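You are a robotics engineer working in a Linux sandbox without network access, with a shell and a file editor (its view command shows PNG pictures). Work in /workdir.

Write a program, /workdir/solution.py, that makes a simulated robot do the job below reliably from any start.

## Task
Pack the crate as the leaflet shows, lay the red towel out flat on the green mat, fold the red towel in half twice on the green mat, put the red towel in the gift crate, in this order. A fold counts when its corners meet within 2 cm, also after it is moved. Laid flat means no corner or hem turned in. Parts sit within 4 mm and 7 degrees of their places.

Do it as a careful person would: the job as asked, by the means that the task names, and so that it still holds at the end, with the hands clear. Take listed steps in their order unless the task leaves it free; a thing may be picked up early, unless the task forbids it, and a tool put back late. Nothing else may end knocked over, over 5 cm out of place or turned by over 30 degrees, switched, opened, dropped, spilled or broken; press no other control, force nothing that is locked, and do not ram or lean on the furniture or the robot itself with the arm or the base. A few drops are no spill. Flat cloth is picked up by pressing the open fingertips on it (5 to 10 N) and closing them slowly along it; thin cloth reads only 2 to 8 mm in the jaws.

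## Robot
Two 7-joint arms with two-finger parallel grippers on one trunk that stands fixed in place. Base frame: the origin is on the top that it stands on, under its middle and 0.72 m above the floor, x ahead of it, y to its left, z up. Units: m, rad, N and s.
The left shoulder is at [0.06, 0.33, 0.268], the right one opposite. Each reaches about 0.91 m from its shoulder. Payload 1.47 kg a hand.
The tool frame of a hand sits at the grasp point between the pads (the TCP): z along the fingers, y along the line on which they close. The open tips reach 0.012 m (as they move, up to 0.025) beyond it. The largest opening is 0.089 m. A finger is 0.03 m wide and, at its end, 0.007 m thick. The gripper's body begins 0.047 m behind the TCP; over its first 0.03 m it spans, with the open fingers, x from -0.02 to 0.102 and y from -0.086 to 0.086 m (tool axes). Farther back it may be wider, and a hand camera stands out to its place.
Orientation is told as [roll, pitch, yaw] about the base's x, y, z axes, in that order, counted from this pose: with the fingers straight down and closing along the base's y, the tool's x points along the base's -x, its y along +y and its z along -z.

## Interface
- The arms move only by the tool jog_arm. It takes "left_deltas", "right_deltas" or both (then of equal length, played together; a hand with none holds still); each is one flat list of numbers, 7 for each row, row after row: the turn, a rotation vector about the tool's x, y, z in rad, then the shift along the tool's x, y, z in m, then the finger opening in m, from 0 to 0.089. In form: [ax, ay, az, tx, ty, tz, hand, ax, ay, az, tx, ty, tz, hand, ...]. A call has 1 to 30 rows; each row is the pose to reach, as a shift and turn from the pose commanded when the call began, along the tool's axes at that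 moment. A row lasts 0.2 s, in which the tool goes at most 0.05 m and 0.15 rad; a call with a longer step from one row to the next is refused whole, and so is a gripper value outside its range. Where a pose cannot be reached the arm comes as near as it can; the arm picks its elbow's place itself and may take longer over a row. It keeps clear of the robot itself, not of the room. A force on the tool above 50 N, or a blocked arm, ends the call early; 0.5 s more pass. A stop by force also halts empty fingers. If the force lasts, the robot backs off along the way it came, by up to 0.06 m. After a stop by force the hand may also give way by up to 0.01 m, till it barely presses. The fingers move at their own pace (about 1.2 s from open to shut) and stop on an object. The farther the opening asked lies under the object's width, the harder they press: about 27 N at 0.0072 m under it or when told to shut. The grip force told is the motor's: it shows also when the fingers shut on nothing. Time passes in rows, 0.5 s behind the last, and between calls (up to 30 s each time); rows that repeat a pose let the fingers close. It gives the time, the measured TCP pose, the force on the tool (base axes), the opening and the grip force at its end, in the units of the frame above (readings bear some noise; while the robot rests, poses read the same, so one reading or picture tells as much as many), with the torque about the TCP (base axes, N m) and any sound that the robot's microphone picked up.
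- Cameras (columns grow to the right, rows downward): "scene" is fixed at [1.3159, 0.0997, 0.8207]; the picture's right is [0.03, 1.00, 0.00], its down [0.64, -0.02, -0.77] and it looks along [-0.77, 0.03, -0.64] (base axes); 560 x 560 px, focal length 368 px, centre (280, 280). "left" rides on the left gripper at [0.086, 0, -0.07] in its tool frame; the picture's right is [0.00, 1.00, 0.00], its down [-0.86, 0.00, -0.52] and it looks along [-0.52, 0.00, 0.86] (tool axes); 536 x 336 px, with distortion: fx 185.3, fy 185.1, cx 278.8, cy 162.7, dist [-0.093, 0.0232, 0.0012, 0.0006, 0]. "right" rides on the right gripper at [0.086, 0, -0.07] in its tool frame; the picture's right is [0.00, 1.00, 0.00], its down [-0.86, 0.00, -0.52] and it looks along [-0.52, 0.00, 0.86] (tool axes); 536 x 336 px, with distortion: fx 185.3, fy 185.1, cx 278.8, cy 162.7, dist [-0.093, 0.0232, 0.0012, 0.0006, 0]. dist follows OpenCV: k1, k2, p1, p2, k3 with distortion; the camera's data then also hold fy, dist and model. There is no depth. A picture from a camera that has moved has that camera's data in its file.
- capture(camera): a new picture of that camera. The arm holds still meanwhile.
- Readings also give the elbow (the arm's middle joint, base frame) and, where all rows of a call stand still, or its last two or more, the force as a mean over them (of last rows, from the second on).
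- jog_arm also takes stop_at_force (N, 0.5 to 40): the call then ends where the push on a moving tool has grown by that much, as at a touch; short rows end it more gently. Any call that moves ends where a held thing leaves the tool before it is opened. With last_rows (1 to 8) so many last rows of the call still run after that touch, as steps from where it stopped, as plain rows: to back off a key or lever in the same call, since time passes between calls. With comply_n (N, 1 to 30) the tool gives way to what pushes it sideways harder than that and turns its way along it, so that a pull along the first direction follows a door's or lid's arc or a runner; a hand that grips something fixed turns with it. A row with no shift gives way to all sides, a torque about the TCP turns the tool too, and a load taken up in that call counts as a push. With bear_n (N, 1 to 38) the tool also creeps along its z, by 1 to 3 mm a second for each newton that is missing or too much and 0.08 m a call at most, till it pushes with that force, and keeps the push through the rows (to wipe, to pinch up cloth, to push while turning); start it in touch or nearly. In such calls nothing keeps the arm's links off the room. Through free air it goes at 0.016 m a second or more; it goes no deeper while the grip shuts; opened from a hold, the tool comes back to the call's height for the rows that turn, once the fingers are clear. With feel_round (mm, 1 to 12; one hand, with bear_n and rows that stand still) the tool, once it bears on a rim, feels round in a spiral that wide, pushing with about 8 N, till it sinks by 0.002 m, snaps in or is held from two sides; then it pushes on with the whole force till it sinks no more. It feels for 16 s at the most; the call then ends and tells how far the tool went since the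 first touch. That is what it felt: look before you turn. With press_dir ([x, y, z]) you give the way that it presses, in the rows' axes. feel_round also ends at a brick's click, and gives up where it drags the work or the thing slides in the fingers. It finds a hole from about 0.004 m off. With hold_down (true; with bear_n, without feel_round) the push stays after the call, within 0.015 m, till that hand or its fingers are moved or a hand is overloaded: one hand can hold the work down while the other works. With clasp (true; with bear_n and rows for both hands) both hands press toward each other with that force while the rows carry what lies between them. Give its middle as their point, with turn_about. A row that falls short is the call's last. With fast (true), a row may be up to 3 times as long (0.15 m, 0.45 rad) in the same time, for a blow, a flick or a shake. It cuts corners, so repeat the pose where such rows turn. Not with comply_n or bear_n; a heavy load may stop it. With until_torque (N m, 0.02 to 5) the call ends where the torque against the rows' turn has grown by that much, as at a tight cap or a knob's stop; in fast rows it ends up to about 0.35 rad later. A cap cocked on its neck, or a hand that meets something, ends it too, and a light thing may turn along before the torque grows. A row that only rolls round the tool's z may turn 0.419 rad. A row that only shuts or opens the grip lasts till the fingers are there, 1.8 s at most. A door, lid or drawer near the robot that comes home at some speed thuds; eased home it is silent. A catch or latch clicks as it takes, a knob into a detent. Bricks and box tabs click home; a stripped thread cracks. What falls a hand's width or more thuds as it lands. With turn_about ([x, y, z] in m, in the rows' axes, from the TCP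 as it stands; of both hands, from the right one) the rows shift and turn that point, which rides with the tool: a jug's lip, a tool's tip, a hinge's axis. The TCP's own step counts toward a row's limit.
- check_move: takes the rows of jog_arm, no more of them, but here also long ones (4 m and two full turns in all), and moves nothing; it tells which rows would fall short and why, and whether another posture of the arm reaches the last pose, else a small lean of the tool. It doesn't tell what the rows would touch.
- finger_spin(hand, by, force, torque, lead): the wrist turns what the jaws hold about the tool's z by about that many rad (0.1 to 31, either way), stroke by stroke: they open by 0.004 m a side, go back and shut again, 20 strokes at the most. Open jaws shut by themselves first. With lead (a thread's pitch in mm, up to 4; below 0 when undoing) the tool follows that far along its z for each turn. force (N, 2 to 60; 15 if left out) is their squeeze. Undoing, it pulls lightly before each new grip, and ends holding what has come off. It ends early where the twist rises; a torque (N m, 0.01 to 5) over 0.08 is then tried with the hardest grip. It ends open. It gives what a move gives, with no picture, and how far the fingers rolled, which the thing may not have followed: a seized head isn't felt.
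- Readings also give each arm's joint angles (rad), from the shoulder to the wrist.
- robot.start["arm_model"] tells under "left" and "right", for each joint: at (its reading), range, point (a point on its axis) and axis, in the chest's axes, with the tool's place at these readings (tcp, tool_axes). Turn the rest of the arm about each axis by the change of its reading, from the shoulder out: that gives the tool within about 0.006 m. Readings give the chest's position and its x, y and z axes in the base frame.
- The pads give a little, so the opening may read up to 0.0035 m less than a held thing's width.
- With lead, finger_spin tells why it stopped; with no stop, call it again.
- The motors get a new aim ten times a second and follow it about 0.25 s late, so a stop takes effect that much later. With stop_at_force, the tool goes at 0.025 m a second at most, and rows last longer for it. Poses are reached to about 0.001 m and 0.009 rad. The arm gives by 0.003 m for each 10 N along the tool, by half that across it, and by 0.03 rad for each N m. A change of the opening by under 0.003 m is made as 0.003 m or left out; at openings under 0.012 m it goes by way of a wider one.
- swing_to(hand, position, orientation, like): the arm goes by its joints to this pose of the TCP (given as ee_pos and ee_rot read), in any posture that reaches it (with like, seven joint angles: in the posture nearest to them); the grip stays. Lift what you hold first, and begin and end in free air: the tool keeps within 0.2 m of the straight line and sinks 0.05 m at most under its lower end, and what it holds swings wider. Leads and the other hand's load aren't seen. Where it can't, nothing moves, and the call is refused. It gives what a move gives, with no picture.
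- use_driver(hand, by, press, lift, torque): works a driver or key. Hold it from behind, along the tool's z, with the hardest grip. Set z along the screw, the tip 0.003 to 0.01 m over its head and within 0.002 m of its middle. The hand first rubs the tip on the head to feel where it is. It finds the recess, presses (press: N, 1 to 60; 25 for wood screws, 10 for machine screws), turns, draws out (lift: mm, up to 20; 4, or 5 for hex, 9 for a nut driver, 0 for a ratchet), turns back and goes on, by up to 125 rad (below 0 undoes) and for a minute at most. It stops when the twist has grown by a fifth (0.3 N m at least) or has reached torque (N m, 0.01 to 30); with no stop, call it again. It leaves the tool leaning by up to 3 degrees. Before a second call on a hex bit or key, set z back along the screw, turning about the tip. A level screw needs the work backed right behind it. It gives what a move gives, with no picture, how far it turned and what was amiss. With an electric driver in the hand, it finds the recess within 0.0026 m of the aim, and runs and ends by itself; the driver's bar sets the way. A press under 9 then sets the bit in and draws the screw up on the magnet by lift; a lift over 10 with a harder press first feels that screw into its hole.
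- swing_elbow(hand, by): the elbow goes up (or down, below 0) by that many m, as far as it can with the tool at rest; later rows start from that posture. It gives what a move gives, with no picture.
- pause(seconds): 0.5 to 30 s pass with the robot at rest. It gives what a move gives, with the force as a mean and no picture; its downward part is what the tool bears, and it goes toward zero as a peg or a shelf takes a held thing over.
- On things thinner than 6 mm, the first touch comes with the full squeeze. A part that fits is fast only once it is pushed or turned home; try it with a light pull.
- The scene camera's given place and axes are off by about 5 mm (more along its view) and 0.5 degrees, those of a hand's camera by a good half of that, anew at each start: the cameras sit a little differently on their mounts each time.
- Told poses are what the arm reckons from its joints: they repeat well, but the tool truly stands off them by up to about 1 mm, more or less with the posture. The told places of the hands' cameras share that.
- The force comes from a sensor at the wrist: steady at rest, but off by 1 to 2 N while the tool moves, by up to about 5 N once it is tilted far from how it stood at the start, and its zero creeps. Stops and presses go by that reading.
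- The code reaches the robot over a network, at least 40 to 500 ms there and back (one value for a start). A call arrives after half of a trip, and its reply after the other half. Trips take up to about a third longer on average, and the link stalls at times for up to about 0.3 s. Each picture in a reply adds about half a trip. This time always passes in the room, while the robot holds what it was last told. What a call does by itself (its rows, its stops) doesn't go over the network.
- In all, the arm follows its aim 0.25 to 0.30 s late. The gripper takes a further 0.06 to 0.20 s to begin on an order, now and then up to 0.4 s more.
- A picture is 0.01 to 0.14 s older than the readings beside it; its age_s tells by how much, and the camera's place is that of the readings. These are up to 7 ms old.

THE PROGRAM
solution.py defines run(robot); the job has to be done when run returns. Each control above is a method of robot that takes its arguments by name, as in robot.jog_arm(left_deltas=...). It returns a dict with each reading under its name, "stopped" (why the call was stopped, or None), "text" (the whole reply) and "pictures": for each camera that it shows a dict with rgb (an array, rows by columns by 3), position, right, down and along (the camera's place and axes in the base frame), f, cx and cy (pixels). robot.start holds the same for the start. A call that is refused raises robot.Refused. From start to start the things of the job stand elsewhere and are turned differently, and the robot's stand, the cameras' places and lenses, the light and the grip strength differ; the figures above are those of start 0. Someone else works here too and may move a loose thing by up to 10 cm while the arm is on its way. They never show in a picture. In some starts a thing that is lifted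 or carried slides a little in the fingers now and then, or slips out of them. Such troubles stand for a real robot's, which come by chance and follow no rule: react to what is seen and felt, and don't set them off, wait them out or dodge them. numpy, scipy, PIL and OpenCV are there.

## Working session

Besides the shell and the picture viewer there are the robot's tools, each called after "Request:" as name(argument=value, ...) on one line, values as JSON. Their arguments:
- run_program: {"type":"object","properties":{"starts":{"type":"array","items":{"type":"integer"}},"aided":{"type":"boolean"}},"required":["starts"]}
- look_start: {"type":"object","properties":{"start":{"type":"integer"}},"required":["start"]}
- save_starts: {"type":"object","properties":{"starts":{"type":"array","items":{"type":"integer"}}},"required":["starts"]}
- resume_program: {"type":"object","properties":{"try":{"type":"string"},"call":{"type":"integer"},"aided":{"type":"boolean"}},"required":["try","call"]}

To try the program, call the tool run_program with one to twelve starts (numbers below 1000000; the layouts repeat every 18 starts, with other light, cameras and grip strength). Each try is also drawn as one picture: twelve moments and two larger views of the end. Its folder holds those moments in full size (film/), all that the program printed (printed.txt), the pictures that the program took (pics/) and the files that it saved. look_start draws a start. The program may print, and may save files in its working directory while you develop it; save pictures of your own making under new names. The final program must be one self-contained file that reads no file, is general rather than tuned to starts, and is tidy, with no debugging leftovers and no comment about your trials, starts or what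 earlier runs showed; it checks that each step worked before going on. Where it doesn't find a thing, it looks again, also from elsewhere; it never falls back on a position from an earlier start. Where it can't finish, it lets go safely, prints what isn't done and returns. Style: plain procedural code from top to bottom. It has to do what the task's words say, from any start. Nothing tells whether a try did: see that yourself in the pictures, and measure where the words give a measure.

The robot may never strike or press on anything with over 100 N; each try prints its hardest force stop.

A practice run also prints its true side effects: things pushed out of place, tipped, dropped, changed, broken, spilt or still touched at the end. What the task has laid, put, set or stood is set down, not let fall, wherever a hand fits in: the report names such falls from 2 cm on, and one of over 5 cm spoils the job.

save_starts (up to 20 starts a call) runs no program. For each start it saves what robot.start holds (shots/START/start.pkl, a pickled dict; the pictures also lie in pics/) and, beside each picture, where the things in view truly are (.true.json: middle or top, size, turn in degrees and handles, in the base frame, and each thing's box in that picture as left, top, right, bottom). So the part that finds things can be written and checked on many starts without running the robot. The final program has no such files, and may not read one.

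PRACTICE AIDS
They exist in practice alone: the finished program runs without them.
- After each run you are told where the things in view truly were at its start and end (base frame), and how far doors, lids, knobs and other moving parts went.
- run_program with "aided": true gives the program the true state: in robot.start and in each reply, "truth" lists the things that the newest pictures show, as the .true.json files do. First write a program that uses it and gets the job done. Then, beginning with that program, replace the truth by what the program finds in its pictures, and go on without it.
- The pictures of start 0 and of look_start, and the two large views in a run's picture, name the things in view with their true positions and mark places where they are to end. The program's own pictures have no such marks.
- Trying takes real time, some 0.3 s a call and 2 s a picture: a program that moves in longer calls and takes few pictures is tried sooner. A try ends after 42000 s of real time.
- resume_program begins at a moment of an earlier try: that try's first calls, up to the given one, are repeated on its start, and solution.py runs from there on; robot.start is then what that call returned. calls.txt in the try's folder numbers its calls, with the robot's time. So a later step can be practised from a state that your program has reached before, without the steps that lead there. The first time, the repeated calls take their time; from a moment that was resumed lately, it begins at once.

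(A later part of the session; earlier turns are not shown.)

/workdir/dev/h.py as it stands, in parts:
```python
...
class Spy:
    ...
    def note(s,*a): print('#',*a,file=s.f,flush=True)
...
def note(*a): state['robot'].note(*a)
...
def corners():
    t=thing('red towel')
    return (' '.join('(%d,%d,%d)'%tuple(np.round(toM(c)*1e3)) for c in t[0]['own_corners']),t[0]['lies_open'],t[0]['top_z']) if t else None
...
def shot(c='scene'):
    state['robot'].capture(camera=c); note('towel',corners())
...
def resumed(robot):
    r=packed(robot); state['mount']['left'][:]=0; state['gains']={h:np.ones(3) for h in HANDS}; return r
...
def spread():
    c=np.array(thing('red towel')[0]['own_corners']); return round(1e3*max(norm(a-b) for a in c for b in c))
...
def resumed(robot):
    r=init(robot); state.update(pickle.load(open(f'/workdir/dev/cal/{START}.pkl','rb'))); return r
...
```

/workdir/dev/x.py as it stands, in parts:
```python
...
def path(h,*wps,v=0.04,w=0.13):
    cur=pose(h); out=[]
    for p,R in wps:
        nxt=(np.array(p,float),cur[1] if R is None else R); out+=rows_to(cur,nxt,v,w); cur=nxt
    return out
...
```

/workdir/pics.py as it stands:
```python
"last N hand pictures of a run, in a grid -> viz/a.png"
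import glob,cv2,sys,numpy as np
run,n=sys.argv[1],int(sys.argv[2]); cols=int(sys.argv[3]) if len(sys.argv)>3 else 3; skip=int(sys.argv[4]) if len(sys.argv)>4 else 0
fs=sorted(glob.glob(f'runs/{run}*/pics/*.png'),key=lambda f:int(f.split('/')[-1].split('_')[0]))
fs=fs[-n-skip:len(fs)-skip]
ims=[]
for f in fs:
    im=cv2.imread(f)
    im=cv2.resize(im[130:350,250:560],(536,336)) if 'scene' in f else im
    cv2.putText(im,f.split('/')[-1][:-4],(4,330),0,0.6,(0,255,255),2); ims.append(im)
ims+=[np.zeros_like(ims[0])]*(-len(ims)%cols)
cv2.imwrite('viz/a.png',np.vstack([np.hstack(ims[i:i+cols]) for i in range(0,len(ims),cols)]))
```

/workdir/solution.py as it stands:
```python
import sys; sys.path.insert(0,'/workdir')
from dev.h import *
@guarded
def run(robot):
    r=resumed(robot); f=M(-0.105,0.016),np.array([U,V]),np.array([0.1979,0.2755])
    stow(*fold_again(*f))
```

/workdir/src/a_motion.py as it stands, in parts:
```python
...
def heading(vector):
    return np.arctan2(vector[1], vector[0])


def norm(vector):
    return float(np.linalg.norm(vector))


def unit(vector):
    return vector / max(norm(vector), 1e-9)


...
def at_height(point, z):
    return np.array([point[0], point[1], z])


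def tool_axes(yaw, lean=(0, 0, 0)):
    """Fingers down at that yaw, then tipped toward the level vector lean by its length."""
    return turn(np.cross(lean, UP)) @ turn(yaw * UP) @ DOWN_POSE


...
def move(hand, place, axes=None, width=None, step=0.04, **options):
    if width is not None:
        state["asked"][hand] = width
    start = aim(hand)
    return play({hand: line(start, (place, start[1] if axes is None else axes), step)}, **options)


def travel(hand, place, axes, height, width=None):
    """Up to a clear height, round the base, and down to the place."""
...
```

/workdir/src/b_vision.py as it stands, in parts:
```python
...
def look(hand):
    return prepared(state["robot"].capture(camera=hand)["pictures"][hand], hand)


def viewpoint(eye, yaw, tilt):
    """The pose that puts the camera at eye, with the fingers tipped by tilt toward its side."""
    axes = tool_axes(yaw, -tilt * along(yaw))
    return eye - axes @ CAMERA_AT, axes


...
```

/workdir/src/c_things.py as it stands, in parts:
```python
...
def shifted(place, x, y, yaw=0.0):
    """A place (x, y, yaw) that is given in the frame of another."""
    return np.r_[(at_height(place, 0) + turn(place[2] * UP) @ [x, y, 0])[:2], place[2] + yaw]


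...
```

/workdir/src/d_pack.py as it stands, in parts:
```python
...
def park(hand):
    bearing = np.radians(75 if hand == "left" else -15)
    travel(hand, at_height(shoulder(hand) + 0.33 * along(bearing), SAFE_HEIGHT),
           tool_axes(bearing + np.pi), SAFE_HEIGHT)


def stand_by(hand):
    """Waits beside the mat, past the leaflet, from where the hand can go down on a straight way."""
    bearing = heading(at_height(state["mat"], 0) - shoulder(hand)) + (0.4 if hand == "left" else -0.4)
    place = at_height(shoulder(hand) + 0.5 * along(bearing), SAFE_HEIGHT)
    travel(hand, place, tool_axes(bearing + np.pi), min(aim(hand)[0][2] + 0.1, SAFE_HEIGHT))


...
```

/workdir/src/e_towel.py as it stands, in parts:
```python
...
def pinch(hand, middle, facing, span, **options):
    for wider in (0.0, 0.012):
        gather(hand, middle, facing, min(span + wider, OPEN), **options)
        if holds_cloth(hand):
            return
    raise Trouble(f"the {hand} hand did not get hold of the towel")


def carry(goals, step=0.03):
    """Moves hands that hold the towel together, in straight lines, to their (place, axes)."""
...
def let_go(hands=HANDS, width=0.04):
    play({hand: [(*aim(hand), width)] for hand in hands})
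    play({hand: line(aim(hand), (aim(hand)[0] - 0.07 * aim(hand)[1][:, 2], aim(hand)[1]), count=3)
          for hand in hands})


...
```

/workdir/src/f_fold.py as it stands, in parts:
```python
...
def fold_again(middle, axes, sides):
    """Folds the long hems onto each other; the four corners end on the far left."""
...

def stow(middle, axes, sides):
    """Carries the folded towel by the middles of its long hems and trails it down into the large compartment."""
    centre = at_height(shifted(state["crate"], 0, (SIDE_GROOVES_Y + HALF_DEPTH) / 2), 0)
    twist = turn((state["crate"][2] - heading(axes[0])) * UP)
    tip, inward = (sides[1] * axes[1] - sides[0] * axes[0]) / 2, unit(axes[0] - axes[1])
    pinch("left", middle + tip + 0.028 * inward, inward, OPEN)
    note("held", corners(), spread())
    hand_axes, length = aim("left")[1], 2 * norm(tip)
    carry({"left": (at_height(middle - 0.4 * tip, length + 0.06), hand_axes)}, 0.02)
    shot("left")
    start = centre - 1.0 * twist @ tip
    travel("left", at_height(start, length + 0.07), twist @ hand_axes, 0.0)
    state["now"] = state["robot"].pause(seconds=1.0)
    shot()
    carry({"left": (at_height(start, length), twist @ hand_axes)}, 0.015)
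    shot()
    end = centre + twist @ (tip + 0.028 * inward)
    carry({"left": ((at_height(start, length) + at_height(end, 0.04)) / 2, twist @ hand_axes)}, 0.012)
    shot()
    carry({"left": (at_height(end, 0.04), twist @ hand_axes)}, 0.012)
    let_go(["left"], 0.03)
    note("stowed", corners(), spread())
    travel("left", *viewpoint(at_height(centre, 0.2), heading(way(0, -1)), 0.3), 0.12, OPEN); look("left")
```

```bash
cd /workdir && grep -il "knead" runs/0[78]*/solution.py runs/0[78]*/log.txt bak/*/*.py; for r in 082 083 084 085; do echo == $r; tail -n +4 runs/${r}_start13/solution.py | cut -c1-190 | head -24; grep '^#' runs/${r}_start13/log.txt | cut -c1-130 | tail -12; done
```

```text
== 082
def run(robot):
    r=resumed(robot); lean,o0,o1,span,shift=map(float,variant().split())
    middle,axes,sides=M(-0.105,0.016),np.array([U,V]),np.array([0.1979,0.2755])
    middle = middle - shift * axes[1]
    open_end, fold = (middle + side * sides[0] / 2 * axes[0] for side in (1, -1))
    pinch("left", open_end - (0.015*np.cos(lean)+o1) * axes[0], axes[0], span, lean=-lean * axes[0], slide=-(o1-o0)*axes[0])
    rise('left',0.07); shot('left')
    pinch("right", fold + 0.011 * axes[0], -axes[0], 0.05)
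    E,b=np.array([-0.115,0.08]),np.array([-0.37,0.93])
    drape(way(0.93, 0.37), [((*(E-far*b), z), (NO_LEAN,way(*(l*b))), step) for far, z, l, step in (
        (0.07, 0.12, 0.0, 0.03), (0.17, 0.19, 0.0, 0.03), (0.175, 0.16, 0.0, 0.03), (0.1, 0.115, 0.0, 0.015),
        (0.02, 0.04, 0.15, 0.02),(0.0,0.036,0.25,0.01))])
    cells, cloth, _ = towel_map(-0.1); note(spread())
# variant 0.35 -0.008 0.009 0.045 0
# gathered left (-29,16,0) 0.002 27.7
# towel ('(-1,127,1) (-10,151,1) (-10,-117,1) (-4,-91,12)', 0.5, 0.057)
# gathered right (-193,16,0) 0.0024 9.2
# hangs ('(25,-42,41) (-115,-7,1) (-19,-114,1) (35,-59,44)', 0.16, 0.182)
# map ('(8,6,4) (-115,-7,1) (-52,-105,1) (4,2,9)', 0.34, 0.042)
# 126
== 083
def run(robot):
    r=resumed(robot); by,lean,o1,span,shift=map(float,variant().split())
    middle,axes,sides=M(-0.105,0.016),np.array([U,V]),np.array([0.1979,0.2755])
    middle = middle - shift * axes[1]
    open_end, fold = (middle + side * sides[0] / 2 * axes[0] for side in (1, -1))
    open_end=open_end-0.003*axes[0]
    ax=reaching('left',M(-0.13,0.016,0.03),U); p=M(-0.13,0.016)
    approach('left',at_height(p,0.06),ax,0.08); descend('left',0.03,3.0) or descend('left',0.005,3.0,step=0.0015)
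    a=aim('left'); play({'left':[a]*2+line(a,(a[0]-by*U,a[1]),0.003)+[(a[0]-by*U,a[1])]*2},bear_n=4.0); rise('left',0.07); note('dragged',corners())
    travel('left',M(-0.025,0.016,0.07),tool_axes(heading(-U),-lean*U),0.07,span); shot('left')
    pinch("left", open_end - (0.015*np.cos(lean)+o1) * axes[0], axes[0], span, lean=-lean * axes[0])
    rise('left',0.07); shot('left')
    pinch("right", fold + (0.011-by/2) * axes[0], -axes[0], 0.05)
    E,b=np.array([-0.115,0.08]),np.array([-0.37,0.93])
    drape(way(0.93, 0.37), [((*(E-far*b), z), (NO_LEAN,way(*(l*b))), step) for far, z, l, step in (
        (0.07, 0.12, 0.0, 0.03), (0.17, 0.19, 0.0, 0.03), (0.175, 0.16, 0.0, 0.03), (0.1, 0.115, 0.0, 0.015),
        (0.02, 0.04, 0.15, 0.02),(0.0,0.036,0.25,0.01))])
    cells, cloth, _ = towel_map(-0.1); note(spread())
# variant 0.014 0.3 0.003 0.045 0
# dragged ('(-14,148,3) (-11,153,1) (-12,-121,1) (-18,-117,14)', 0.52, 0.017)
# towel ('(-14,148,3) (-11,153,1) (-12,-121,1) (-18,-117,14)', 0.52, 0.017)
# gathered left (-26,16,0) 0.0024 28.3
# towel ('(0,126,1) (-9,151,1) (-8,-116,1) (-6,-93,12)', 0.5, 0.056)
# gathered right (-200,16,0) 0.0024 10.3
# hangs ('(29,-45,40) (-109,-3,1) (-13,-114,1) (42,-68,44)', 0.17, 0.183)
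# map ('(11,5,4) (-109,-3,1) (-41,-96,1) (9,4,14)', 0.32, 0.038)
# 120
== 084
def run(robot):
    r=resumed(robot); by,lean,o1,span,shift=map(float,variant().split())
    middle,axes,sides=M(-0.105,0.016),np.array([U,V]),np.array([0.1979,0.2755])
    middle = middle - shift * axes[1]
    open_end, fold = (middle + side * sides[0] / 2 * axes[0] for side in (1, -1))
    open_end=open_end-0.003*axes[0]
    ax=reaching('left',M(-0.13,0.016,0.03),U); p=M(-0.13,0.016)
    approach('left',at_height(p,0.06),ax,0.08); descend('left',0.03,3.0) or descend('left',0.005,3.0,step=0.0015)
    a=aim('left'); play({'left':[a]*2+line(a,(a[0]-by*U,a[1]),0.003)+[(a[0]-by*U,a[1])]*2},bear_n=4.0); rise('left',0.07); note('dragged',corners())
    travel('left',M(-0.025,0.016,0.07),tool_axes(heading(-U),-lean*U),0.07,span); shot('left')
    pinch("left", open_end - (0.015*np.cos(lean)+o1) * axes[0], axes[0], span, lean=-lean * axes[0])
    rise('left',0.07); shot('left')
    pinch("right", fold + (0.011-by/2) * axes[0], -axes[0], 0.05)
    E,b=np.array([-0.115,0.08]),np.array([-0.37,0.93])
    drape(way(0.93, 0.37), [((*(E-far*b), z), (NO_LEAN,way(*(l*b))), step) for far, z, l, step in (
        (0.07, 0.12, 0.0, 0.03), (0.17, 0.19, 0.0, 0.03), (0.175, 0.16, 0.0, 0.03), (0.1, 0.115, 0.0, 0.015),
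        (0.02, 0.04, 0.15, 0.02),(0.0,0.036,0.25,0.01))])
    cells, cloth, _ = towel_map(-0.1); note(spread())
# variant 0.014 0.0 -0.0225 0.045 0
# dragged ('(-13,149,3) (-11,153,1) (-11,-120,1) (-18,-117,14)', 0.52, 0.017)
# towel ('(-13,149,3) (-11,153,1) (-11,-120,1) (-18,-117,14)', 0.52, 0.017)
# gathered left (-2,16,0) 0.002 28.3
# towel ('(0,129,1) (-11,153,1) (-11,-120,1) (-5,-95,11)', 0.51, 0.058)
# gathered right (-200,16,0) 0.0024 9.5
# FAILED Trouble('the towel could not be carried on') [('run', 18), ('drape', 1486), ('carry', 1108)]
== 085
def run(robot):
    r=resumed(robot); by,lean,o1,span,shift=map(float,variant().split())
    middle,axes,sides=M(-0.105,0.016),np.array([U,V]),np.array([0.1979,0.2755])
    middle = middle - shift * axes[1]
    open_end, fold = (middle + side * sides[0] / 2 * axes[0] for side in (1, -1))
    open_end=open_end-0.003*axes[0]
    ax=reaching('left',M(-0.13,0.016,0.03),U); p=M(-0.13,0.016)
    approach('left',at_height(p,0.06),ax,0.08); descend('left',0.03,3.0) or descend('left',0.005,3.0,step=0.0015)
    a=aim('left'); play({'left':[a]*2+line(a,(a[0]-by*U,a[1]),0.003)+[(a[0]-by*U,a[1])]*2},bear_n=4.0); rise('left',0.07); note('dragged',corners())
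    travel('left',M(-0.025,0.016,0.07),tool_axes(heading(-U),-lean*U),0.07,span); shot('left')
    pinch("left", open_end - (0.015*np.cos(lean)+o1) * axes[0], axes[0], span, lean=-lean * axes[0])
    rise('left',0.07); shot('left')
    pinch("right", fold + (0.011-by/2) * axes[0], -axes[0], 0.05)
    E,b=np.array([-0.115,0.08]),np.array([-0.37,0.93])
    drape(way(0.93, 0.37), [((*(E-far*b), z), (NO_LEAN,way(*(l*b))), step) for far, z, l, step in (
        (0.07, 0.12, 0.0, 0.03), (0.17, 0.19, 0.0, 0.03), (0.175, 0.16, 0.0, 0.03), (0.1, 0.115, 0.0, 0.015),
        (0.02, 0.04, 0.15, 0.02),(0.0,0.036,0.25,0.01))])
    cells, cloth, _ = towel_map(-0.1); note(spread())
# variant 0.014 0.5 0.0 0.045 0
# dragged ('(-14,148,3) (-11,153,1) (-11,-120,1) (-19,-118,14)', 0.52, 0.017)
# towel ('(-14,148,3) (-11,153,1) (-11,-120,1) (-19,-118,14)', 0.52, 0.017)
# gathered left (-22,16,0) 0.004 27.7
# towel ('(0,126,3) (4,128,1) (3,-96,1) (-4,-93,13)', 0.46, 0.058)
# gathered right (-200,16,0) 0.0024 7.9
# hangs ('(26,-39,40) (39,-35,39) (42,-42,39) (38,-68,46)', 0.11, 0.184)
# map ('(11,9,1) (19,6,1) (21,4,2) (6,1,15)', 0.26, 0.026)
# 20
```

```bash
cd /workdir && cd dev && python - <<'E'
p='/workdir/src/f_fold.py'
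s=open(p).read()
s=s[:s.index('def stow')]+'''def stow(middle, axes, sides):
    """Carries the folded towel by the middles of its long hems and trails it down into the large compartment.

    It is laid face down: that way its flaps, which curl as it hangs, fall open.
    """
    centre = at_height(shifted(state["crate"], 0, (SIDE_GROOVES_Y + HALF_DEPTH) / 2), 0)
    tip, inward = (sides[1] * axes[1] - sides[0] * axes[0]) / 2, unit(axes[0] - axes[1])
    pinch("left", middle + tip + 0.026 * inward, inward, OPEN)
    note("held", corners(), spread())
    length = 2 * norm(tip)
    carry({"left": (at_height(middle - 0.4 * tip, length + 0.06), aim("left")[1])}, 0.02)
    tip, forth = way(*sides) / 2, unit(way(1, 1))
    start, end, hand_axes = centre - 1.25 * tip, centre + tip - 0.026 * forth, tool_axes(heading(-forth))
    travel("left", at_height(start, length + 0.07), hand_axes, 0.0)
    state["now"] = state["robot"].pause(seconds=1.0)
    shot()
    carry({"left": (at_height(start, length), hand_axes)}, 0.015)
    shot()
    carry({"left": ((at_height(start, length) + at_height(end, 0.04)) / 2, hand_axes)}, 0.012)
    shot()
    carry({"left": (at_height(end, 0.04), hand_axes)}, 0.012)
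    let_go(["left"], 0.03)
    note("stowed", corners(), spread())
    travel("left", *viewpoint(at_height(centre, 0.2), heading(way(0, -1)), 0.3), 0.12, OPEN); look("left")
'''
open(p,'w').write(s)
E
cd .. && cat > solution.py <<'E'
import sys; sys.path.insert(0,'/workdir')
from dev.h import *
@guarded
def run(robot):
    r=resumed(robot); f=M(-0.105,0.016),np.array([U,V]),np.array([0.1979,0.2755])
    h='right'; park('left'); tip=M(-0.006,-0.122); inward=unit(V-U); across=unit(U+V)
    pinch(h, tip+0.019*inward, across, 0.045); shot(h)
    move(h,at_height(aim(h)[0]-0.008*inward,0.034),step=0.005)
    let_go([h],0.035); shot(h); note('uncurled',corners())
    stand_by(h)
    stow(*fold_again(*f))
E
```

```text
(no output)
```

Request:
resume_program(try="079_start13", call=245, aided=true)

```text
start 13: the program ran to its end; ended at 469 s after 4 calls; force stops 0; side effects: none; picture: runs/093_start13/film.png
truly, at the start (base frame, m): long divider middle [0.544, 0.056, 0.031], turned -135.0 degrees; short divider middle [0.47, 0.067, 0.031], turned -135.0 degrees; short divider middle [0.428, 0.11, 0.031], turned -135.0 degrees; greeting board middle [0.527, 0.166, 0.049], turned 135.0 degrees; tea tin middle [0.661, 0.059, 0.035], turned -73.0 degrees; candle tin middle [0.694, 0.203, 0.031], turned -126.0 degrees; cocoa tin middle [0.61, 0.27, 0.033], turned -108.0 degrees; red towel middle [0.269, 0.386, 0.025], its own corners [[0.279, 0.375, 0.004], [0.181, 0.463, 0.009], [0.311, 0.311, 0.047], [0.346, 0.314, 0.004]], 20% lying open; green mat top [0.29, 0.368, 0.003], turned 135.0 degrees; gift crate leaflet middle [0.409, -0.148, 0.133], turned 136.0 degrees
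truly, at the end (base frame, m): long divider middle [0.544, 0.056, 0.031], turned -135.0 degrees; short divider middle [0.47, 0.067, 0.031], turned -135.0 degrees; short divider middle [0.428, 0.11, 0.031], turned -135.0 degrees; greeting board middle [0.527, 0.166, 0.049], turned 135.0 degrees; tea tin middle [0.661, 0.059, 0.035], turned -73.0 degrees; candle tin middle [0.694, 0.203, 0.031], turned -126.0 degrees; cocoa tin middle [0.61, 0.27, 0.033], turned -108.0 degrees; red towel middle [0.374, 0.308, 0.006], its own corners [[0.404, 0.471, 0.005], [0.406, 0.469, 0.004], [0.213, 0.275, 0.004], [0.211, 0.278, 0.017]], 51% lying open; green mat top [0.29, 0.368, 0.003], turned 135.0 degrees; gift crate top [0.064, 0.686, 0.005], turned 135.0 degrees; gift crate middle [0.032, 0.654, 0.021], turned 135.0 degrees
```

```bash
cd /workdir && grep '^#' runs/093_start13/log.txt | cut -c1-330; python pics.py 093 9
```

```text
# FAILED Trouble('the right arm could not go where it was sent') [('run', 7), ('pinch', 1102), ('gather', 1081), ('approach', 1056)]
```

View /workdir/viz/a.png

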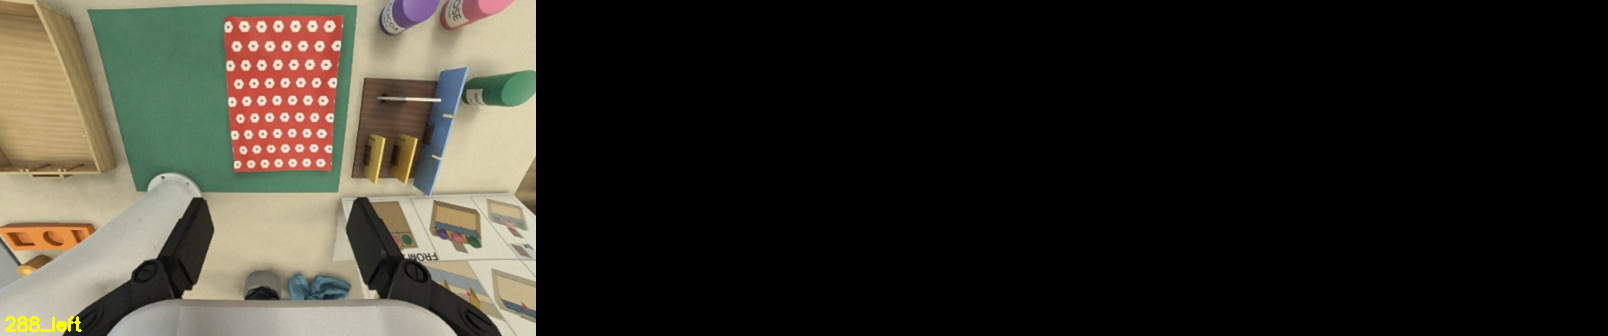

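```bash
cd /workdir && tail -8 runs/093_start13/log.txt | cut -c1-400; tail -5 runs/093_start13/calls.txt | cut -c1-300; grep -n "def stand_by" -A12 src/*.py; grep -n "def park" -A12 src/*.py; sed -n 1,38p dev/h.py; sed -n 56,66p dev/h.py
```

```text
1 jog_a t=461.1 (4) l n=15 p=[0.1473, 0.649, 0.3395] r=[0.0, 0.0, -1.836] F=[0.4, -0.1, -0.2] T=[0.01, 0.05, 0.0] w=0.0888 g=0.1 q=[-0.39, -0.68, -0.64, 2.17, -0.38, 1.55, 0.4]  
2 swing t=462.6 (1) l n=0 p=[0.1478, 0.6486, 0.3396] r=[0.0, -0.002, -1.836] F=[0.3, 0.1, -0.3] T=[-0.02, 0.04, -0.01] w=0.0888 g=0.1 q=[-0.95, -0.52, -0.26, 2.19, -0.13, 1.46, 0.14] {'by': 0.3} ['left hand out of reach, approached as far as the arm can: row 1']
3 jog_a t=466.3 (3) r n=15 p=[0.3911, 0.046, 0.3415] r=[-0.002, 0.005, -2.297] F=[-0.3, -0.3, -0.2] T=[0.08, -0.04, 0.0] w=0.0284 g=0.0 q=[0.54, 0.08, 0.32, 1.63, -0.02, 1.44, 0.02]  
4 jog_a t=468.9 (2) r n=12 p=[0.2333, 0.2756, 0.1253] r=[0.0, 0.003, -1.583] F=[0.2, -0.5, 0.4] T=[0.1, 0.01, 0.0] w=0.0456 g=0.1 q=[0.95, 0.69, 0.48, 1.44, -0.34, 1.09, -0.08]  ['right hand out of reach, approached as far as the arm can: row 10 (row 10: the arm would meet the other arm; short by 0.006 m and 0.017 rad)']
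# FAILED Trouble('the right arm could not go where it was sent') [('run', 7), ('pinch', 1102), ('gather', 1081), ('approach', 1056)]
245 456.6 s capture
246 461.1 s jog_arm
247 462.6 s swing_elbow
248 466.3 s jog_arm
249 468.9 s jog_arm
src/d_pack.py:22:def stand_by(hand):
src/d_pack.py-23-    """Waits beside the mat, past the leaflet, from where the hand can go down on a straight way."""
src/d_pack.py-24-    bearing = heading(at_height(state["mat"], 0) - shoulder(hand)) + (0.4 if hand == "left" else -0.4)
src/d_pack.py-25-    place = at_height(shoulder(hand) + 0.5 * along(bearing), SAFE_HEIGHT)
src/d_pack.py-26-    travel(hand, place, tool_axes(bearing + np.pi), min(aim(hand)[0][2] + 0.1, SAFE_HEIGHT))
src/d_pack.py-27-
src/d_pack.py-28-
src/d_pack.py-29-def views_round(hand, place, z, height):
src/d_pack.py-30-    """Pictures of a place from its four sides, as far as the arm reaches them."""
src/d_pack.py-31-    yaws = sorted(place[2] + np.pi / 2 * np.arange(4),
src/d_pack.py-32-                  key=lambda yaw: (yaw - heading(at_height(place, 0) - shoulder(hand))) % (2 * np.pi))
src/d_pack.py-33-    pictures = []
src/d_pack.py-34-    for yaw, eye_z, aside in zip(yaws, z + np.array([0.0, 0.03, -0.02, 0.01]), (0.05, -0.05, 0.05, -0.05)):
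src/d_pack.py:16:def park(hand):
src/d_pack.py-17-    bearing = np.radians(75 if hand == "left" else -15)
src/d_pack.py-18-    travel(hand, at_height(shoulder(hand) + 0.33 * along(bearing), SAFE_HEIGHT),
src/d_pack.py-19-           tool_axes(bearing + np.pi), SAFE_HEIGHT)
src/d_pack.py-20-
src/d_pack.py-21-
src/d_pack.py-22-def stand_by(hand):
src/d_pack.py-23-    """Waits beside the mat, past the leaflet, from where the hand can go down on a straight way."""
src/d_pack.py-24-    bearing = heading(at_height(state["mat"], 0) - shoulder(hand)) + (0.4 if hand == "left" else -0.4)
src/d_pack.py-25-    place = at_height(shoulder(hand) + 0.5 * along(bearing), SAFE_HEIGHT)
src/d_pack.py-26-    travel(hand, place, tool_axes(bearing + np.pi), min(aim(hand)[0][2] + 0.1, SAFE_HEIGHT))
src/d_pack.py-27-
src/d_pack.py-28-
"dev harness: builds the solution from src/ and logs each call"
import glob,time,numpy as np,pickle
np.set_printoptions(precision=4,suppress=True,linewidth=170)
LOG=[]
class Spy:
    def __init__(s,robot): s.r=robot; s.Refused=robot.Refused; s.start=robot.start; s.truth=robot.start.get('truth'); s.f=open('log.txt','a'); s.n=0
    def __getattr__(s,name):
        def call(**kw):
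            t=time.time(); s.n+=1
            try: r=getattr(s.r,name)(**kw)
            except s.r.Refused as e:
                print(s.n,name,'REFUSED',e,file=s.f,flush=True); raise
            if 'truth' in r: s.truth=r['truth']
            if name=='capture': print(s.n,name,kw,file=s.f,flush=True); return r
            if name=='check_move': print(s.n,name,r['text'],file=s.f,flush=True); return r
            extra=[l for l in r['text'].split('\n') if not l.startswith(('time_s','left_','right_','chest','left joints','right joints'))]
            hs=[h for h in('left','right') if h+'_deltas' in kw or kw.get('hand')==h] or ['left','right']
            o={k:v for k,v in kw.items() if 'deltas' not in k and k not in('like','position','orientation','hand')}
            for h in hs:
                print(f"{s.n} {name[:5]} t={r['time_s']} ({time.time()-t:.0f}) {h[0]} n={len(kw.get(h+'_deltas',[]))//7} p={r[h+'_ee_pos']} r={r[h+'_ee_rot']} F={r[h+'_force']} T={r[h+'_ft_torque']} w={r[h+'_gripper_width']} g={r[h+'_grip_force']} q={np.round(r[h+'_joint angles'],2).tolist()}",o or '',extra or '',file=s.f,flush=True)
            return r
        return call
    def note(s,*a): print('#',*a,file=s.f,flush=True)
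def source(): return '\n\n'.join(open(f).read() for f in sorted(glob.glob('/workdir/src/*.py')))
exec(compile(source(),'src','exec'),globals())
def init(robot):
    spy=Spy(robot); st=robot.start
    state.update(robot=spy,now=st,aim={},places={},tried=[],chance=np.random.default_rng(0),mount={h:np.zeros(6) for h in HANDS},gains={h:np.ones(3) for h in HANDS},asked={h:(min(OPEN,st[h+'_gripper_width']) if st[h+'_grip_force']<3 else 0.0) for h in HANDS},
        shoulder={'left':np.array([.06,.33,.268]),'right':np.array([.06,-.33,.268])})
    mod=pickle.load(open('/workdir/shots/0/start.pkl','rb'))['arm_model']
    state['sense']={h:np.sign(np.dot(mod[h]['axis'][6],mod[h]['tool_axes'][2])) for h in HANDS}
    return spy
def note(*a): state['robot'].note(*a)
def thing(name): return [t for t in state['robot'].truth if t['name']==name]
s_=np.sqrt(.5); U=np.array([-s_,s_,0]); V=np.array([s_,s_,0]); MAT=np.array([0.29,0.368,0.003])
def M(u,v,z=0.): return MAT+u*U+v*V+z*UP
def toM(p): d=np.array(p)-MAT; return np.array([d@U,d@V,d[2]])
rad=np.radians

def mm(p): return '(%d,%d,%d)'%tuple(np.round(toM(p)*1e3))
def stroke(hand,a,b,axes,gap):
    off=-0.025*axes[:,2]+(gap+0.007*abs(axes[2,1])+0.015*abs(axes[2,0]))*UP
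    move(hand,a+off+0.05*UP,axes,0.0); move(hand,a+off,step=0.015)
    move(hand,b+off,step=0.01); move(hand,b+off-0.04*axes[:,2]); shot(hand)
def resumed(robot):
    r=packed(robot); state['mount']['left'][:]=0; state['gains']={h:np.ones(3) for h in HANDS}; return r
def tilt(axes,lean): return turn(np.cross(lean,UP))@axes
def ext(w): return np.interp(w,[0.015,0.03,0.045,0.06,0.075,0.089],[0.025,0.0247,0.0235,0.0212,0.0172,0.0121])
def spread():
```

```bash
cd /workdir && cat > solution.py <<'E'
import sys; sys.path.insert(0,'/workdir')
from dev.h import *
@guarded
def run(robot):
    r=resumed(robot); f=M(-0.105,0.016),np.array([U,V]),np.array([0.1979,0.2755])
    h='right'; travel('left',M(0.1,0.15,0.3),tool_axes(heading(-V)),0.3); tip=M(-0.006,-0.122)
    try:
        pinch(h, tip-0.019*U+0.015*V, U, 0.04, lean=0.3*U); shot(h)
        move(h,at_height(aim(h)[0]-0.008*V,0.034),step=0.005)
        let_go([h],0.035); shot(h); note('uncurled',corners())
    except Trouble as e: note(e)
    stand_by(h)
    stow(*fold_again(*f))
E
```

```text
(no output)
```

Request:
resume_program(try="079_start13", call=245, aided=true)

```text
start 13: the program ran to its end; ended at 606 s after 82 calls; force stops 0; side effects: none; picture: runs/094_start13/film.png
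truly, at the start (base frame, m): long divider middle [0.544, 0.056, 0.031], turned -135.0 degrees; short divider middle [0.47, 0.067, 0.031], turned -135.0 degrees; short divider middle [0.428, 0.11, 0.031], turned -135.0 degrees; greeting board middle [0.527, 0.166, 0.049], turned 135.0 degrees; tea tin middle [0.661, 0.059, 0.035], turned -73.0 degrees; candle tin middle [0.694, 0.203, 0.031], turned -126.0 degrees; cocoa tin middle [0.61, 0.27, 0.033], turned -108.0 degrees; red towel middle [0.269, 0.386, 0.025], its own corners [[0.279, 0.375, 0.004], [0.181, 0.463, 0.009], [0.311, 0.311, 0.047], [0.346, 0.314, 0.004]], 20% lying open; green mat top [0.29, 0.368, 0.003], turned 135.0 degrees; gift crate leaflet middle [0.409, -0.148, 0.133], turned 136.0 degrees
truly, at the end (base frame, m): long divider middle [0.544, 0.056, 0.031], turned -135.0 degrees; short divider middle [0.47, 0.067, 0.031], turned -135.0 degrees; short divider middle [0.428, 0.11, 0.031], turned -135.0 degrees; greeting board middle [0.527, 0.166, 0.049], turned 135.0 degrees; tea tin middle [0.661, 0.059, 0.035], turned -73.0 degrees; candle tin middle [0.694, 0.203, 0.031], turned -126.0 degrees; cocoa tin middle [0.61, 0.27, 0.033], turned -108.0 degrees; red towel middle [0.364, 0.308, 0.007], its own corners [[0.325, 0.44, 0.004], [0.403, 0.468, 0.004], [0.213, 0.283, 0.008], [0.227, 0.31, 0.014]], 49% lying open; green mat top [0.29, 0.368, 0.003], turned 135.0 degrees; gift crate top [0.064, 0.686, 0.005], turned 135.0 degrees; gift crate middle [0.032, 0.654, 0.021], turned 135.0 degrees; gift crate leaflet middle [0.409, -0.148, 0.133], turned 136.0 degrees
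```

```bash
cd /workdir && grep '^#' runs/094_start13/log.txt | cut -c1-330; python pics.py 094 9
```

```text
# gathered right (-25,-107,0) 0.0024 27.8
# towel ('(7,136,1) (-11,153,1) (-11,-109,16) (-16,-107,46)', 0.5, 0.049)
# towel ('(8,133,1) (-9,151,1) (-16,-124,1) (-11,-141,13)', 0.52, 0.02)
# uncurled ('(8,133,1) (-9,151,1) (-16,-124,1) (-11,-141,13)', 0.52, 0.02)
# drawn ('(4,130,1) (-9,151,1) (-16,-124,1) (-16,-139,9)', 0.51, 0.02)
# hem (-6,16,0) (-6,16,0)
# gathered left (-18,16,0) 0.002 28.4
# tent ('(18,109,1) (-9,151,1) (-8,-117,5) (-1,-112,13)', 0.5, 0.057)
# top only ('(18,109,1) (-9,151,1) (-8,-117,5) (-1,-112,13)', 0.5, 0.057)
# released ('(17,112,1) (-9,151,1) (-8,-117,5) (-1,-114,12)', 0.5, 0.031)
# drawn ('(12,112,1) (-9,151,1) (-8,-117,5) (-7,-112,18)', 0.49, 0.032)
# hem (-6,16,0) (-9,16,0)
# gathered left (-21,16,0) 0.0027 20.0
# tent ('(24,82,1) (-9,151,1) (-5,-115,5) (6,-91,11)', 0.49, 0.074)
# top only ('(24,82,1) (-9,151,1) (-5,-115,5) (6,-91,11)', 0.49, 0.074)
# released ('(25,84,1) (-9,151,1) (-6,-115,5) (4,-93,11)', 0.49, 0.03)
# drawn ('(21,87,2) (-9,151,1) (-6,-115,5) (-1,-94,11)', 0.49, 0.029)
# hem (-9,16,0) (-9,16,0)
# gathered left (-22,16,0) 0.0024 27.9
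# tent ('(23,59,1) (-9,151,1) (-6,-115,5) (5,-84,11)', 0.49, 0.059)
# top only ('(23,59,1) (-9,151,1) (-6,-115,5) (5,-84,11)', 0.49, 0.059)
# released ('(26,76,1) (-9,151,1) (-6,-115,5) (4,-86,11)', 0.49, 0.031)
# FAILED Trouble('the lower layer was not caught') [('run', 13), ('fold_again', 1577), ('pinch_open_end', 1564)]
```

View /workdir/viz/a.png

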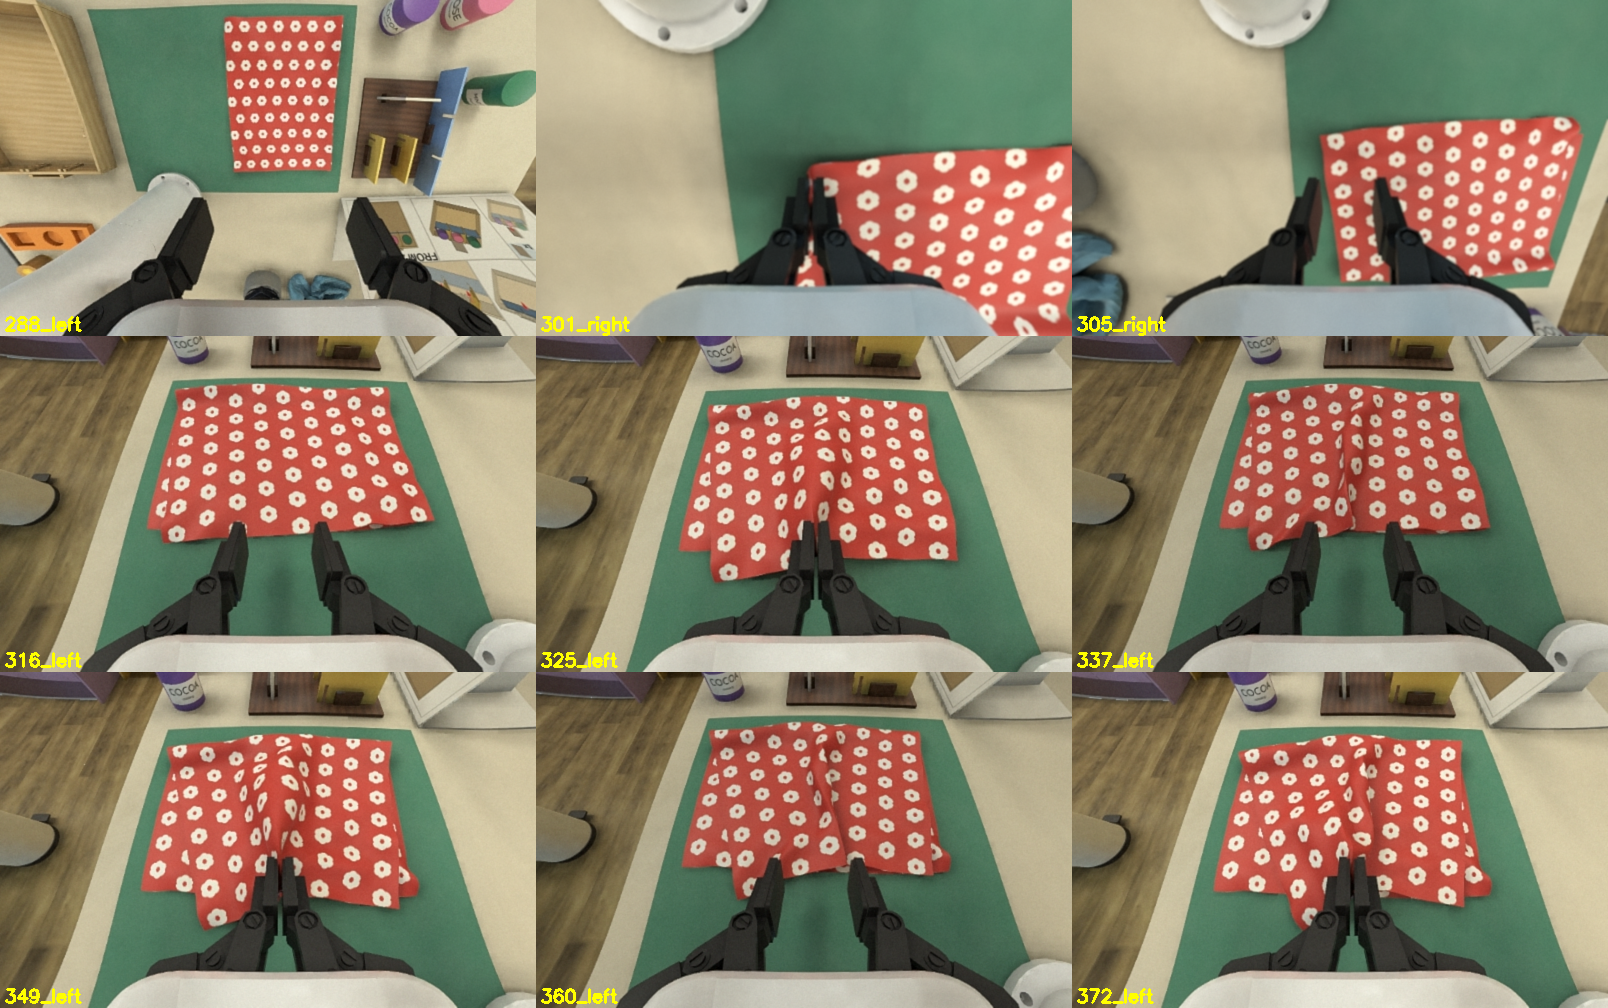

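```bash
cd /workdir && cat > solution.py <<'E'
import sys; sys.path.insert(0,'/workdir')
from dev.h import *
@guarded
def run(robot):
    r=resumed(robot); f=M(-0.105,0.016),np.array([U,V]),np.array([0.1979,0.2755])
    stow(*fold_again(*f))
E
```

```text
(no output)
```

Request:
resume_program(try="079_start13", call=245, aided=true)

```text
start 13: the program ran to its end; ended at 588 s after 65 calls; force stops 0; side effects: none; picture: runs/095_start13/film.png
truly, at the start (base frame, m): long divider middle [0.544, 0.056, 0.031], turned -135.0 degrees; short divider middle [0.47, 0.067, 0.031], turned -135.0 degrees; short divider middle [0.428, 0.11, 0.031], turned -135.0 degrees; greeting board middle [0.527, 0.166, 0.049], turned 135.0 degrees; tea tin middle [0.661, 0.059, 0.035], turned -73.0 degrees; candle tin middle [0.694, 0.203, 0.031], turned -126.0 degrees; cocoa tin middle [0.61, 0.27, 0.033], turned -108.0 degrees; red towel middle [0.269, 0.386, 0.025], its own corners [[0.279, 0.375, 0.004], [0.181, 0.463, 0.009], [0.311, 0.311, 0.047], [0.346, 0.314, 0.004]], 20% lying open; green mat top [0.29, 0.368, 0.003], turned 135.0 degrees; gift crate leaflet middle [0.409, -0.148, 0.133], turned 136.0 degrees
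truly, at the end (base frame, m): long divider middle [0.544, 0.056, 0.031], turned -135.0 degrees; short divider middle [0.47, 0.067, 0.031], turned -135.0 degrees; short divider middle [0.428, 0.11, 0.031], turned -135.0 degrees; greeting board middle [0.527, 0.166, 0.049], turned 135.0 degrees; tea tin middle [0.661, 0.059, 0.035], turned -73.0 degrees; candle tin middle [0.694, 0.203, 0.031], turned -126.0 degrees; cocoa tin middle [0.61, 0.27, 0.033], turned -108.0 degrees; red towel middle [0.069, 0.674, 0.014], its own corners [[0.11, 0.537, 0.046], [0.132, 0.568, 0.059], [0.082, 0.68, 0.03], [0.094, 0.663, 0.008]], 40% lying open; green mat top [0.29, 0.368, 0.003], turned 135.0 degrees; gift crate top [0.064, 0.686, 0.005], turned 135.0 degrees; gift crate middle [0.032, 0.654, 0.021], turned 135.0 degrees; gift crate leaflet middle [0.409, -0.148, 0.133], turned 136.0 degrees
```

```bash
cd /workdir && grep '^#' runs/095_start13/log.txt | cut -c1-330; python pics.py 095 6
```

```text
# drawn ('(-12,151,3) (-11,153,1) (-12,-121,1) (-16,-117,13)', 0.52, 0.016)
# hem (-6,16,0) (-7,16,0)
# gathered left (-19,16,0) 0.0032 27.7
# tent ('(4,127,3) (4,127,1) (4,-97,1) (0,-93,12)', 0.46, 0.059)
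# gathered right (-198,16,0) 0.002 27.8
# hangs ('(-132,172,42) (-124,180,39) (-128,170,40) (-110,153,46)', 0.11, 0.185)
# map ('(-85,139,6) (-79,148,4) (-79,140,3) (-76,132,1)', 0.26, 0.036)
# folded (-82,27,0) [0.     0.0048] 0.97 17
# gathered left (-171,-10,0) 0.002 28.1
# held ('(-85,139,6) (-79,148,4) (-79,140,3) (-76,132,1)', 0.25, 0.052) 17
# towel ('(223,15,1) (255,57,-1) (232,-38,144) (267,0,121)', 0.11, 0.315)
# towel ('(223,18,1) (238,58,5) (230,-43,75) (288,-13,52)', 0.16, 0.246)
# towel ('(230,16,4) (242,49,6) (312,-15,35) (303,19,6)', 0.26, 0.144)
# stowed ('(247,-8,43) (253,30,56) (368,74,27) (347,70,5)', 0.4, 0.059) 147
```

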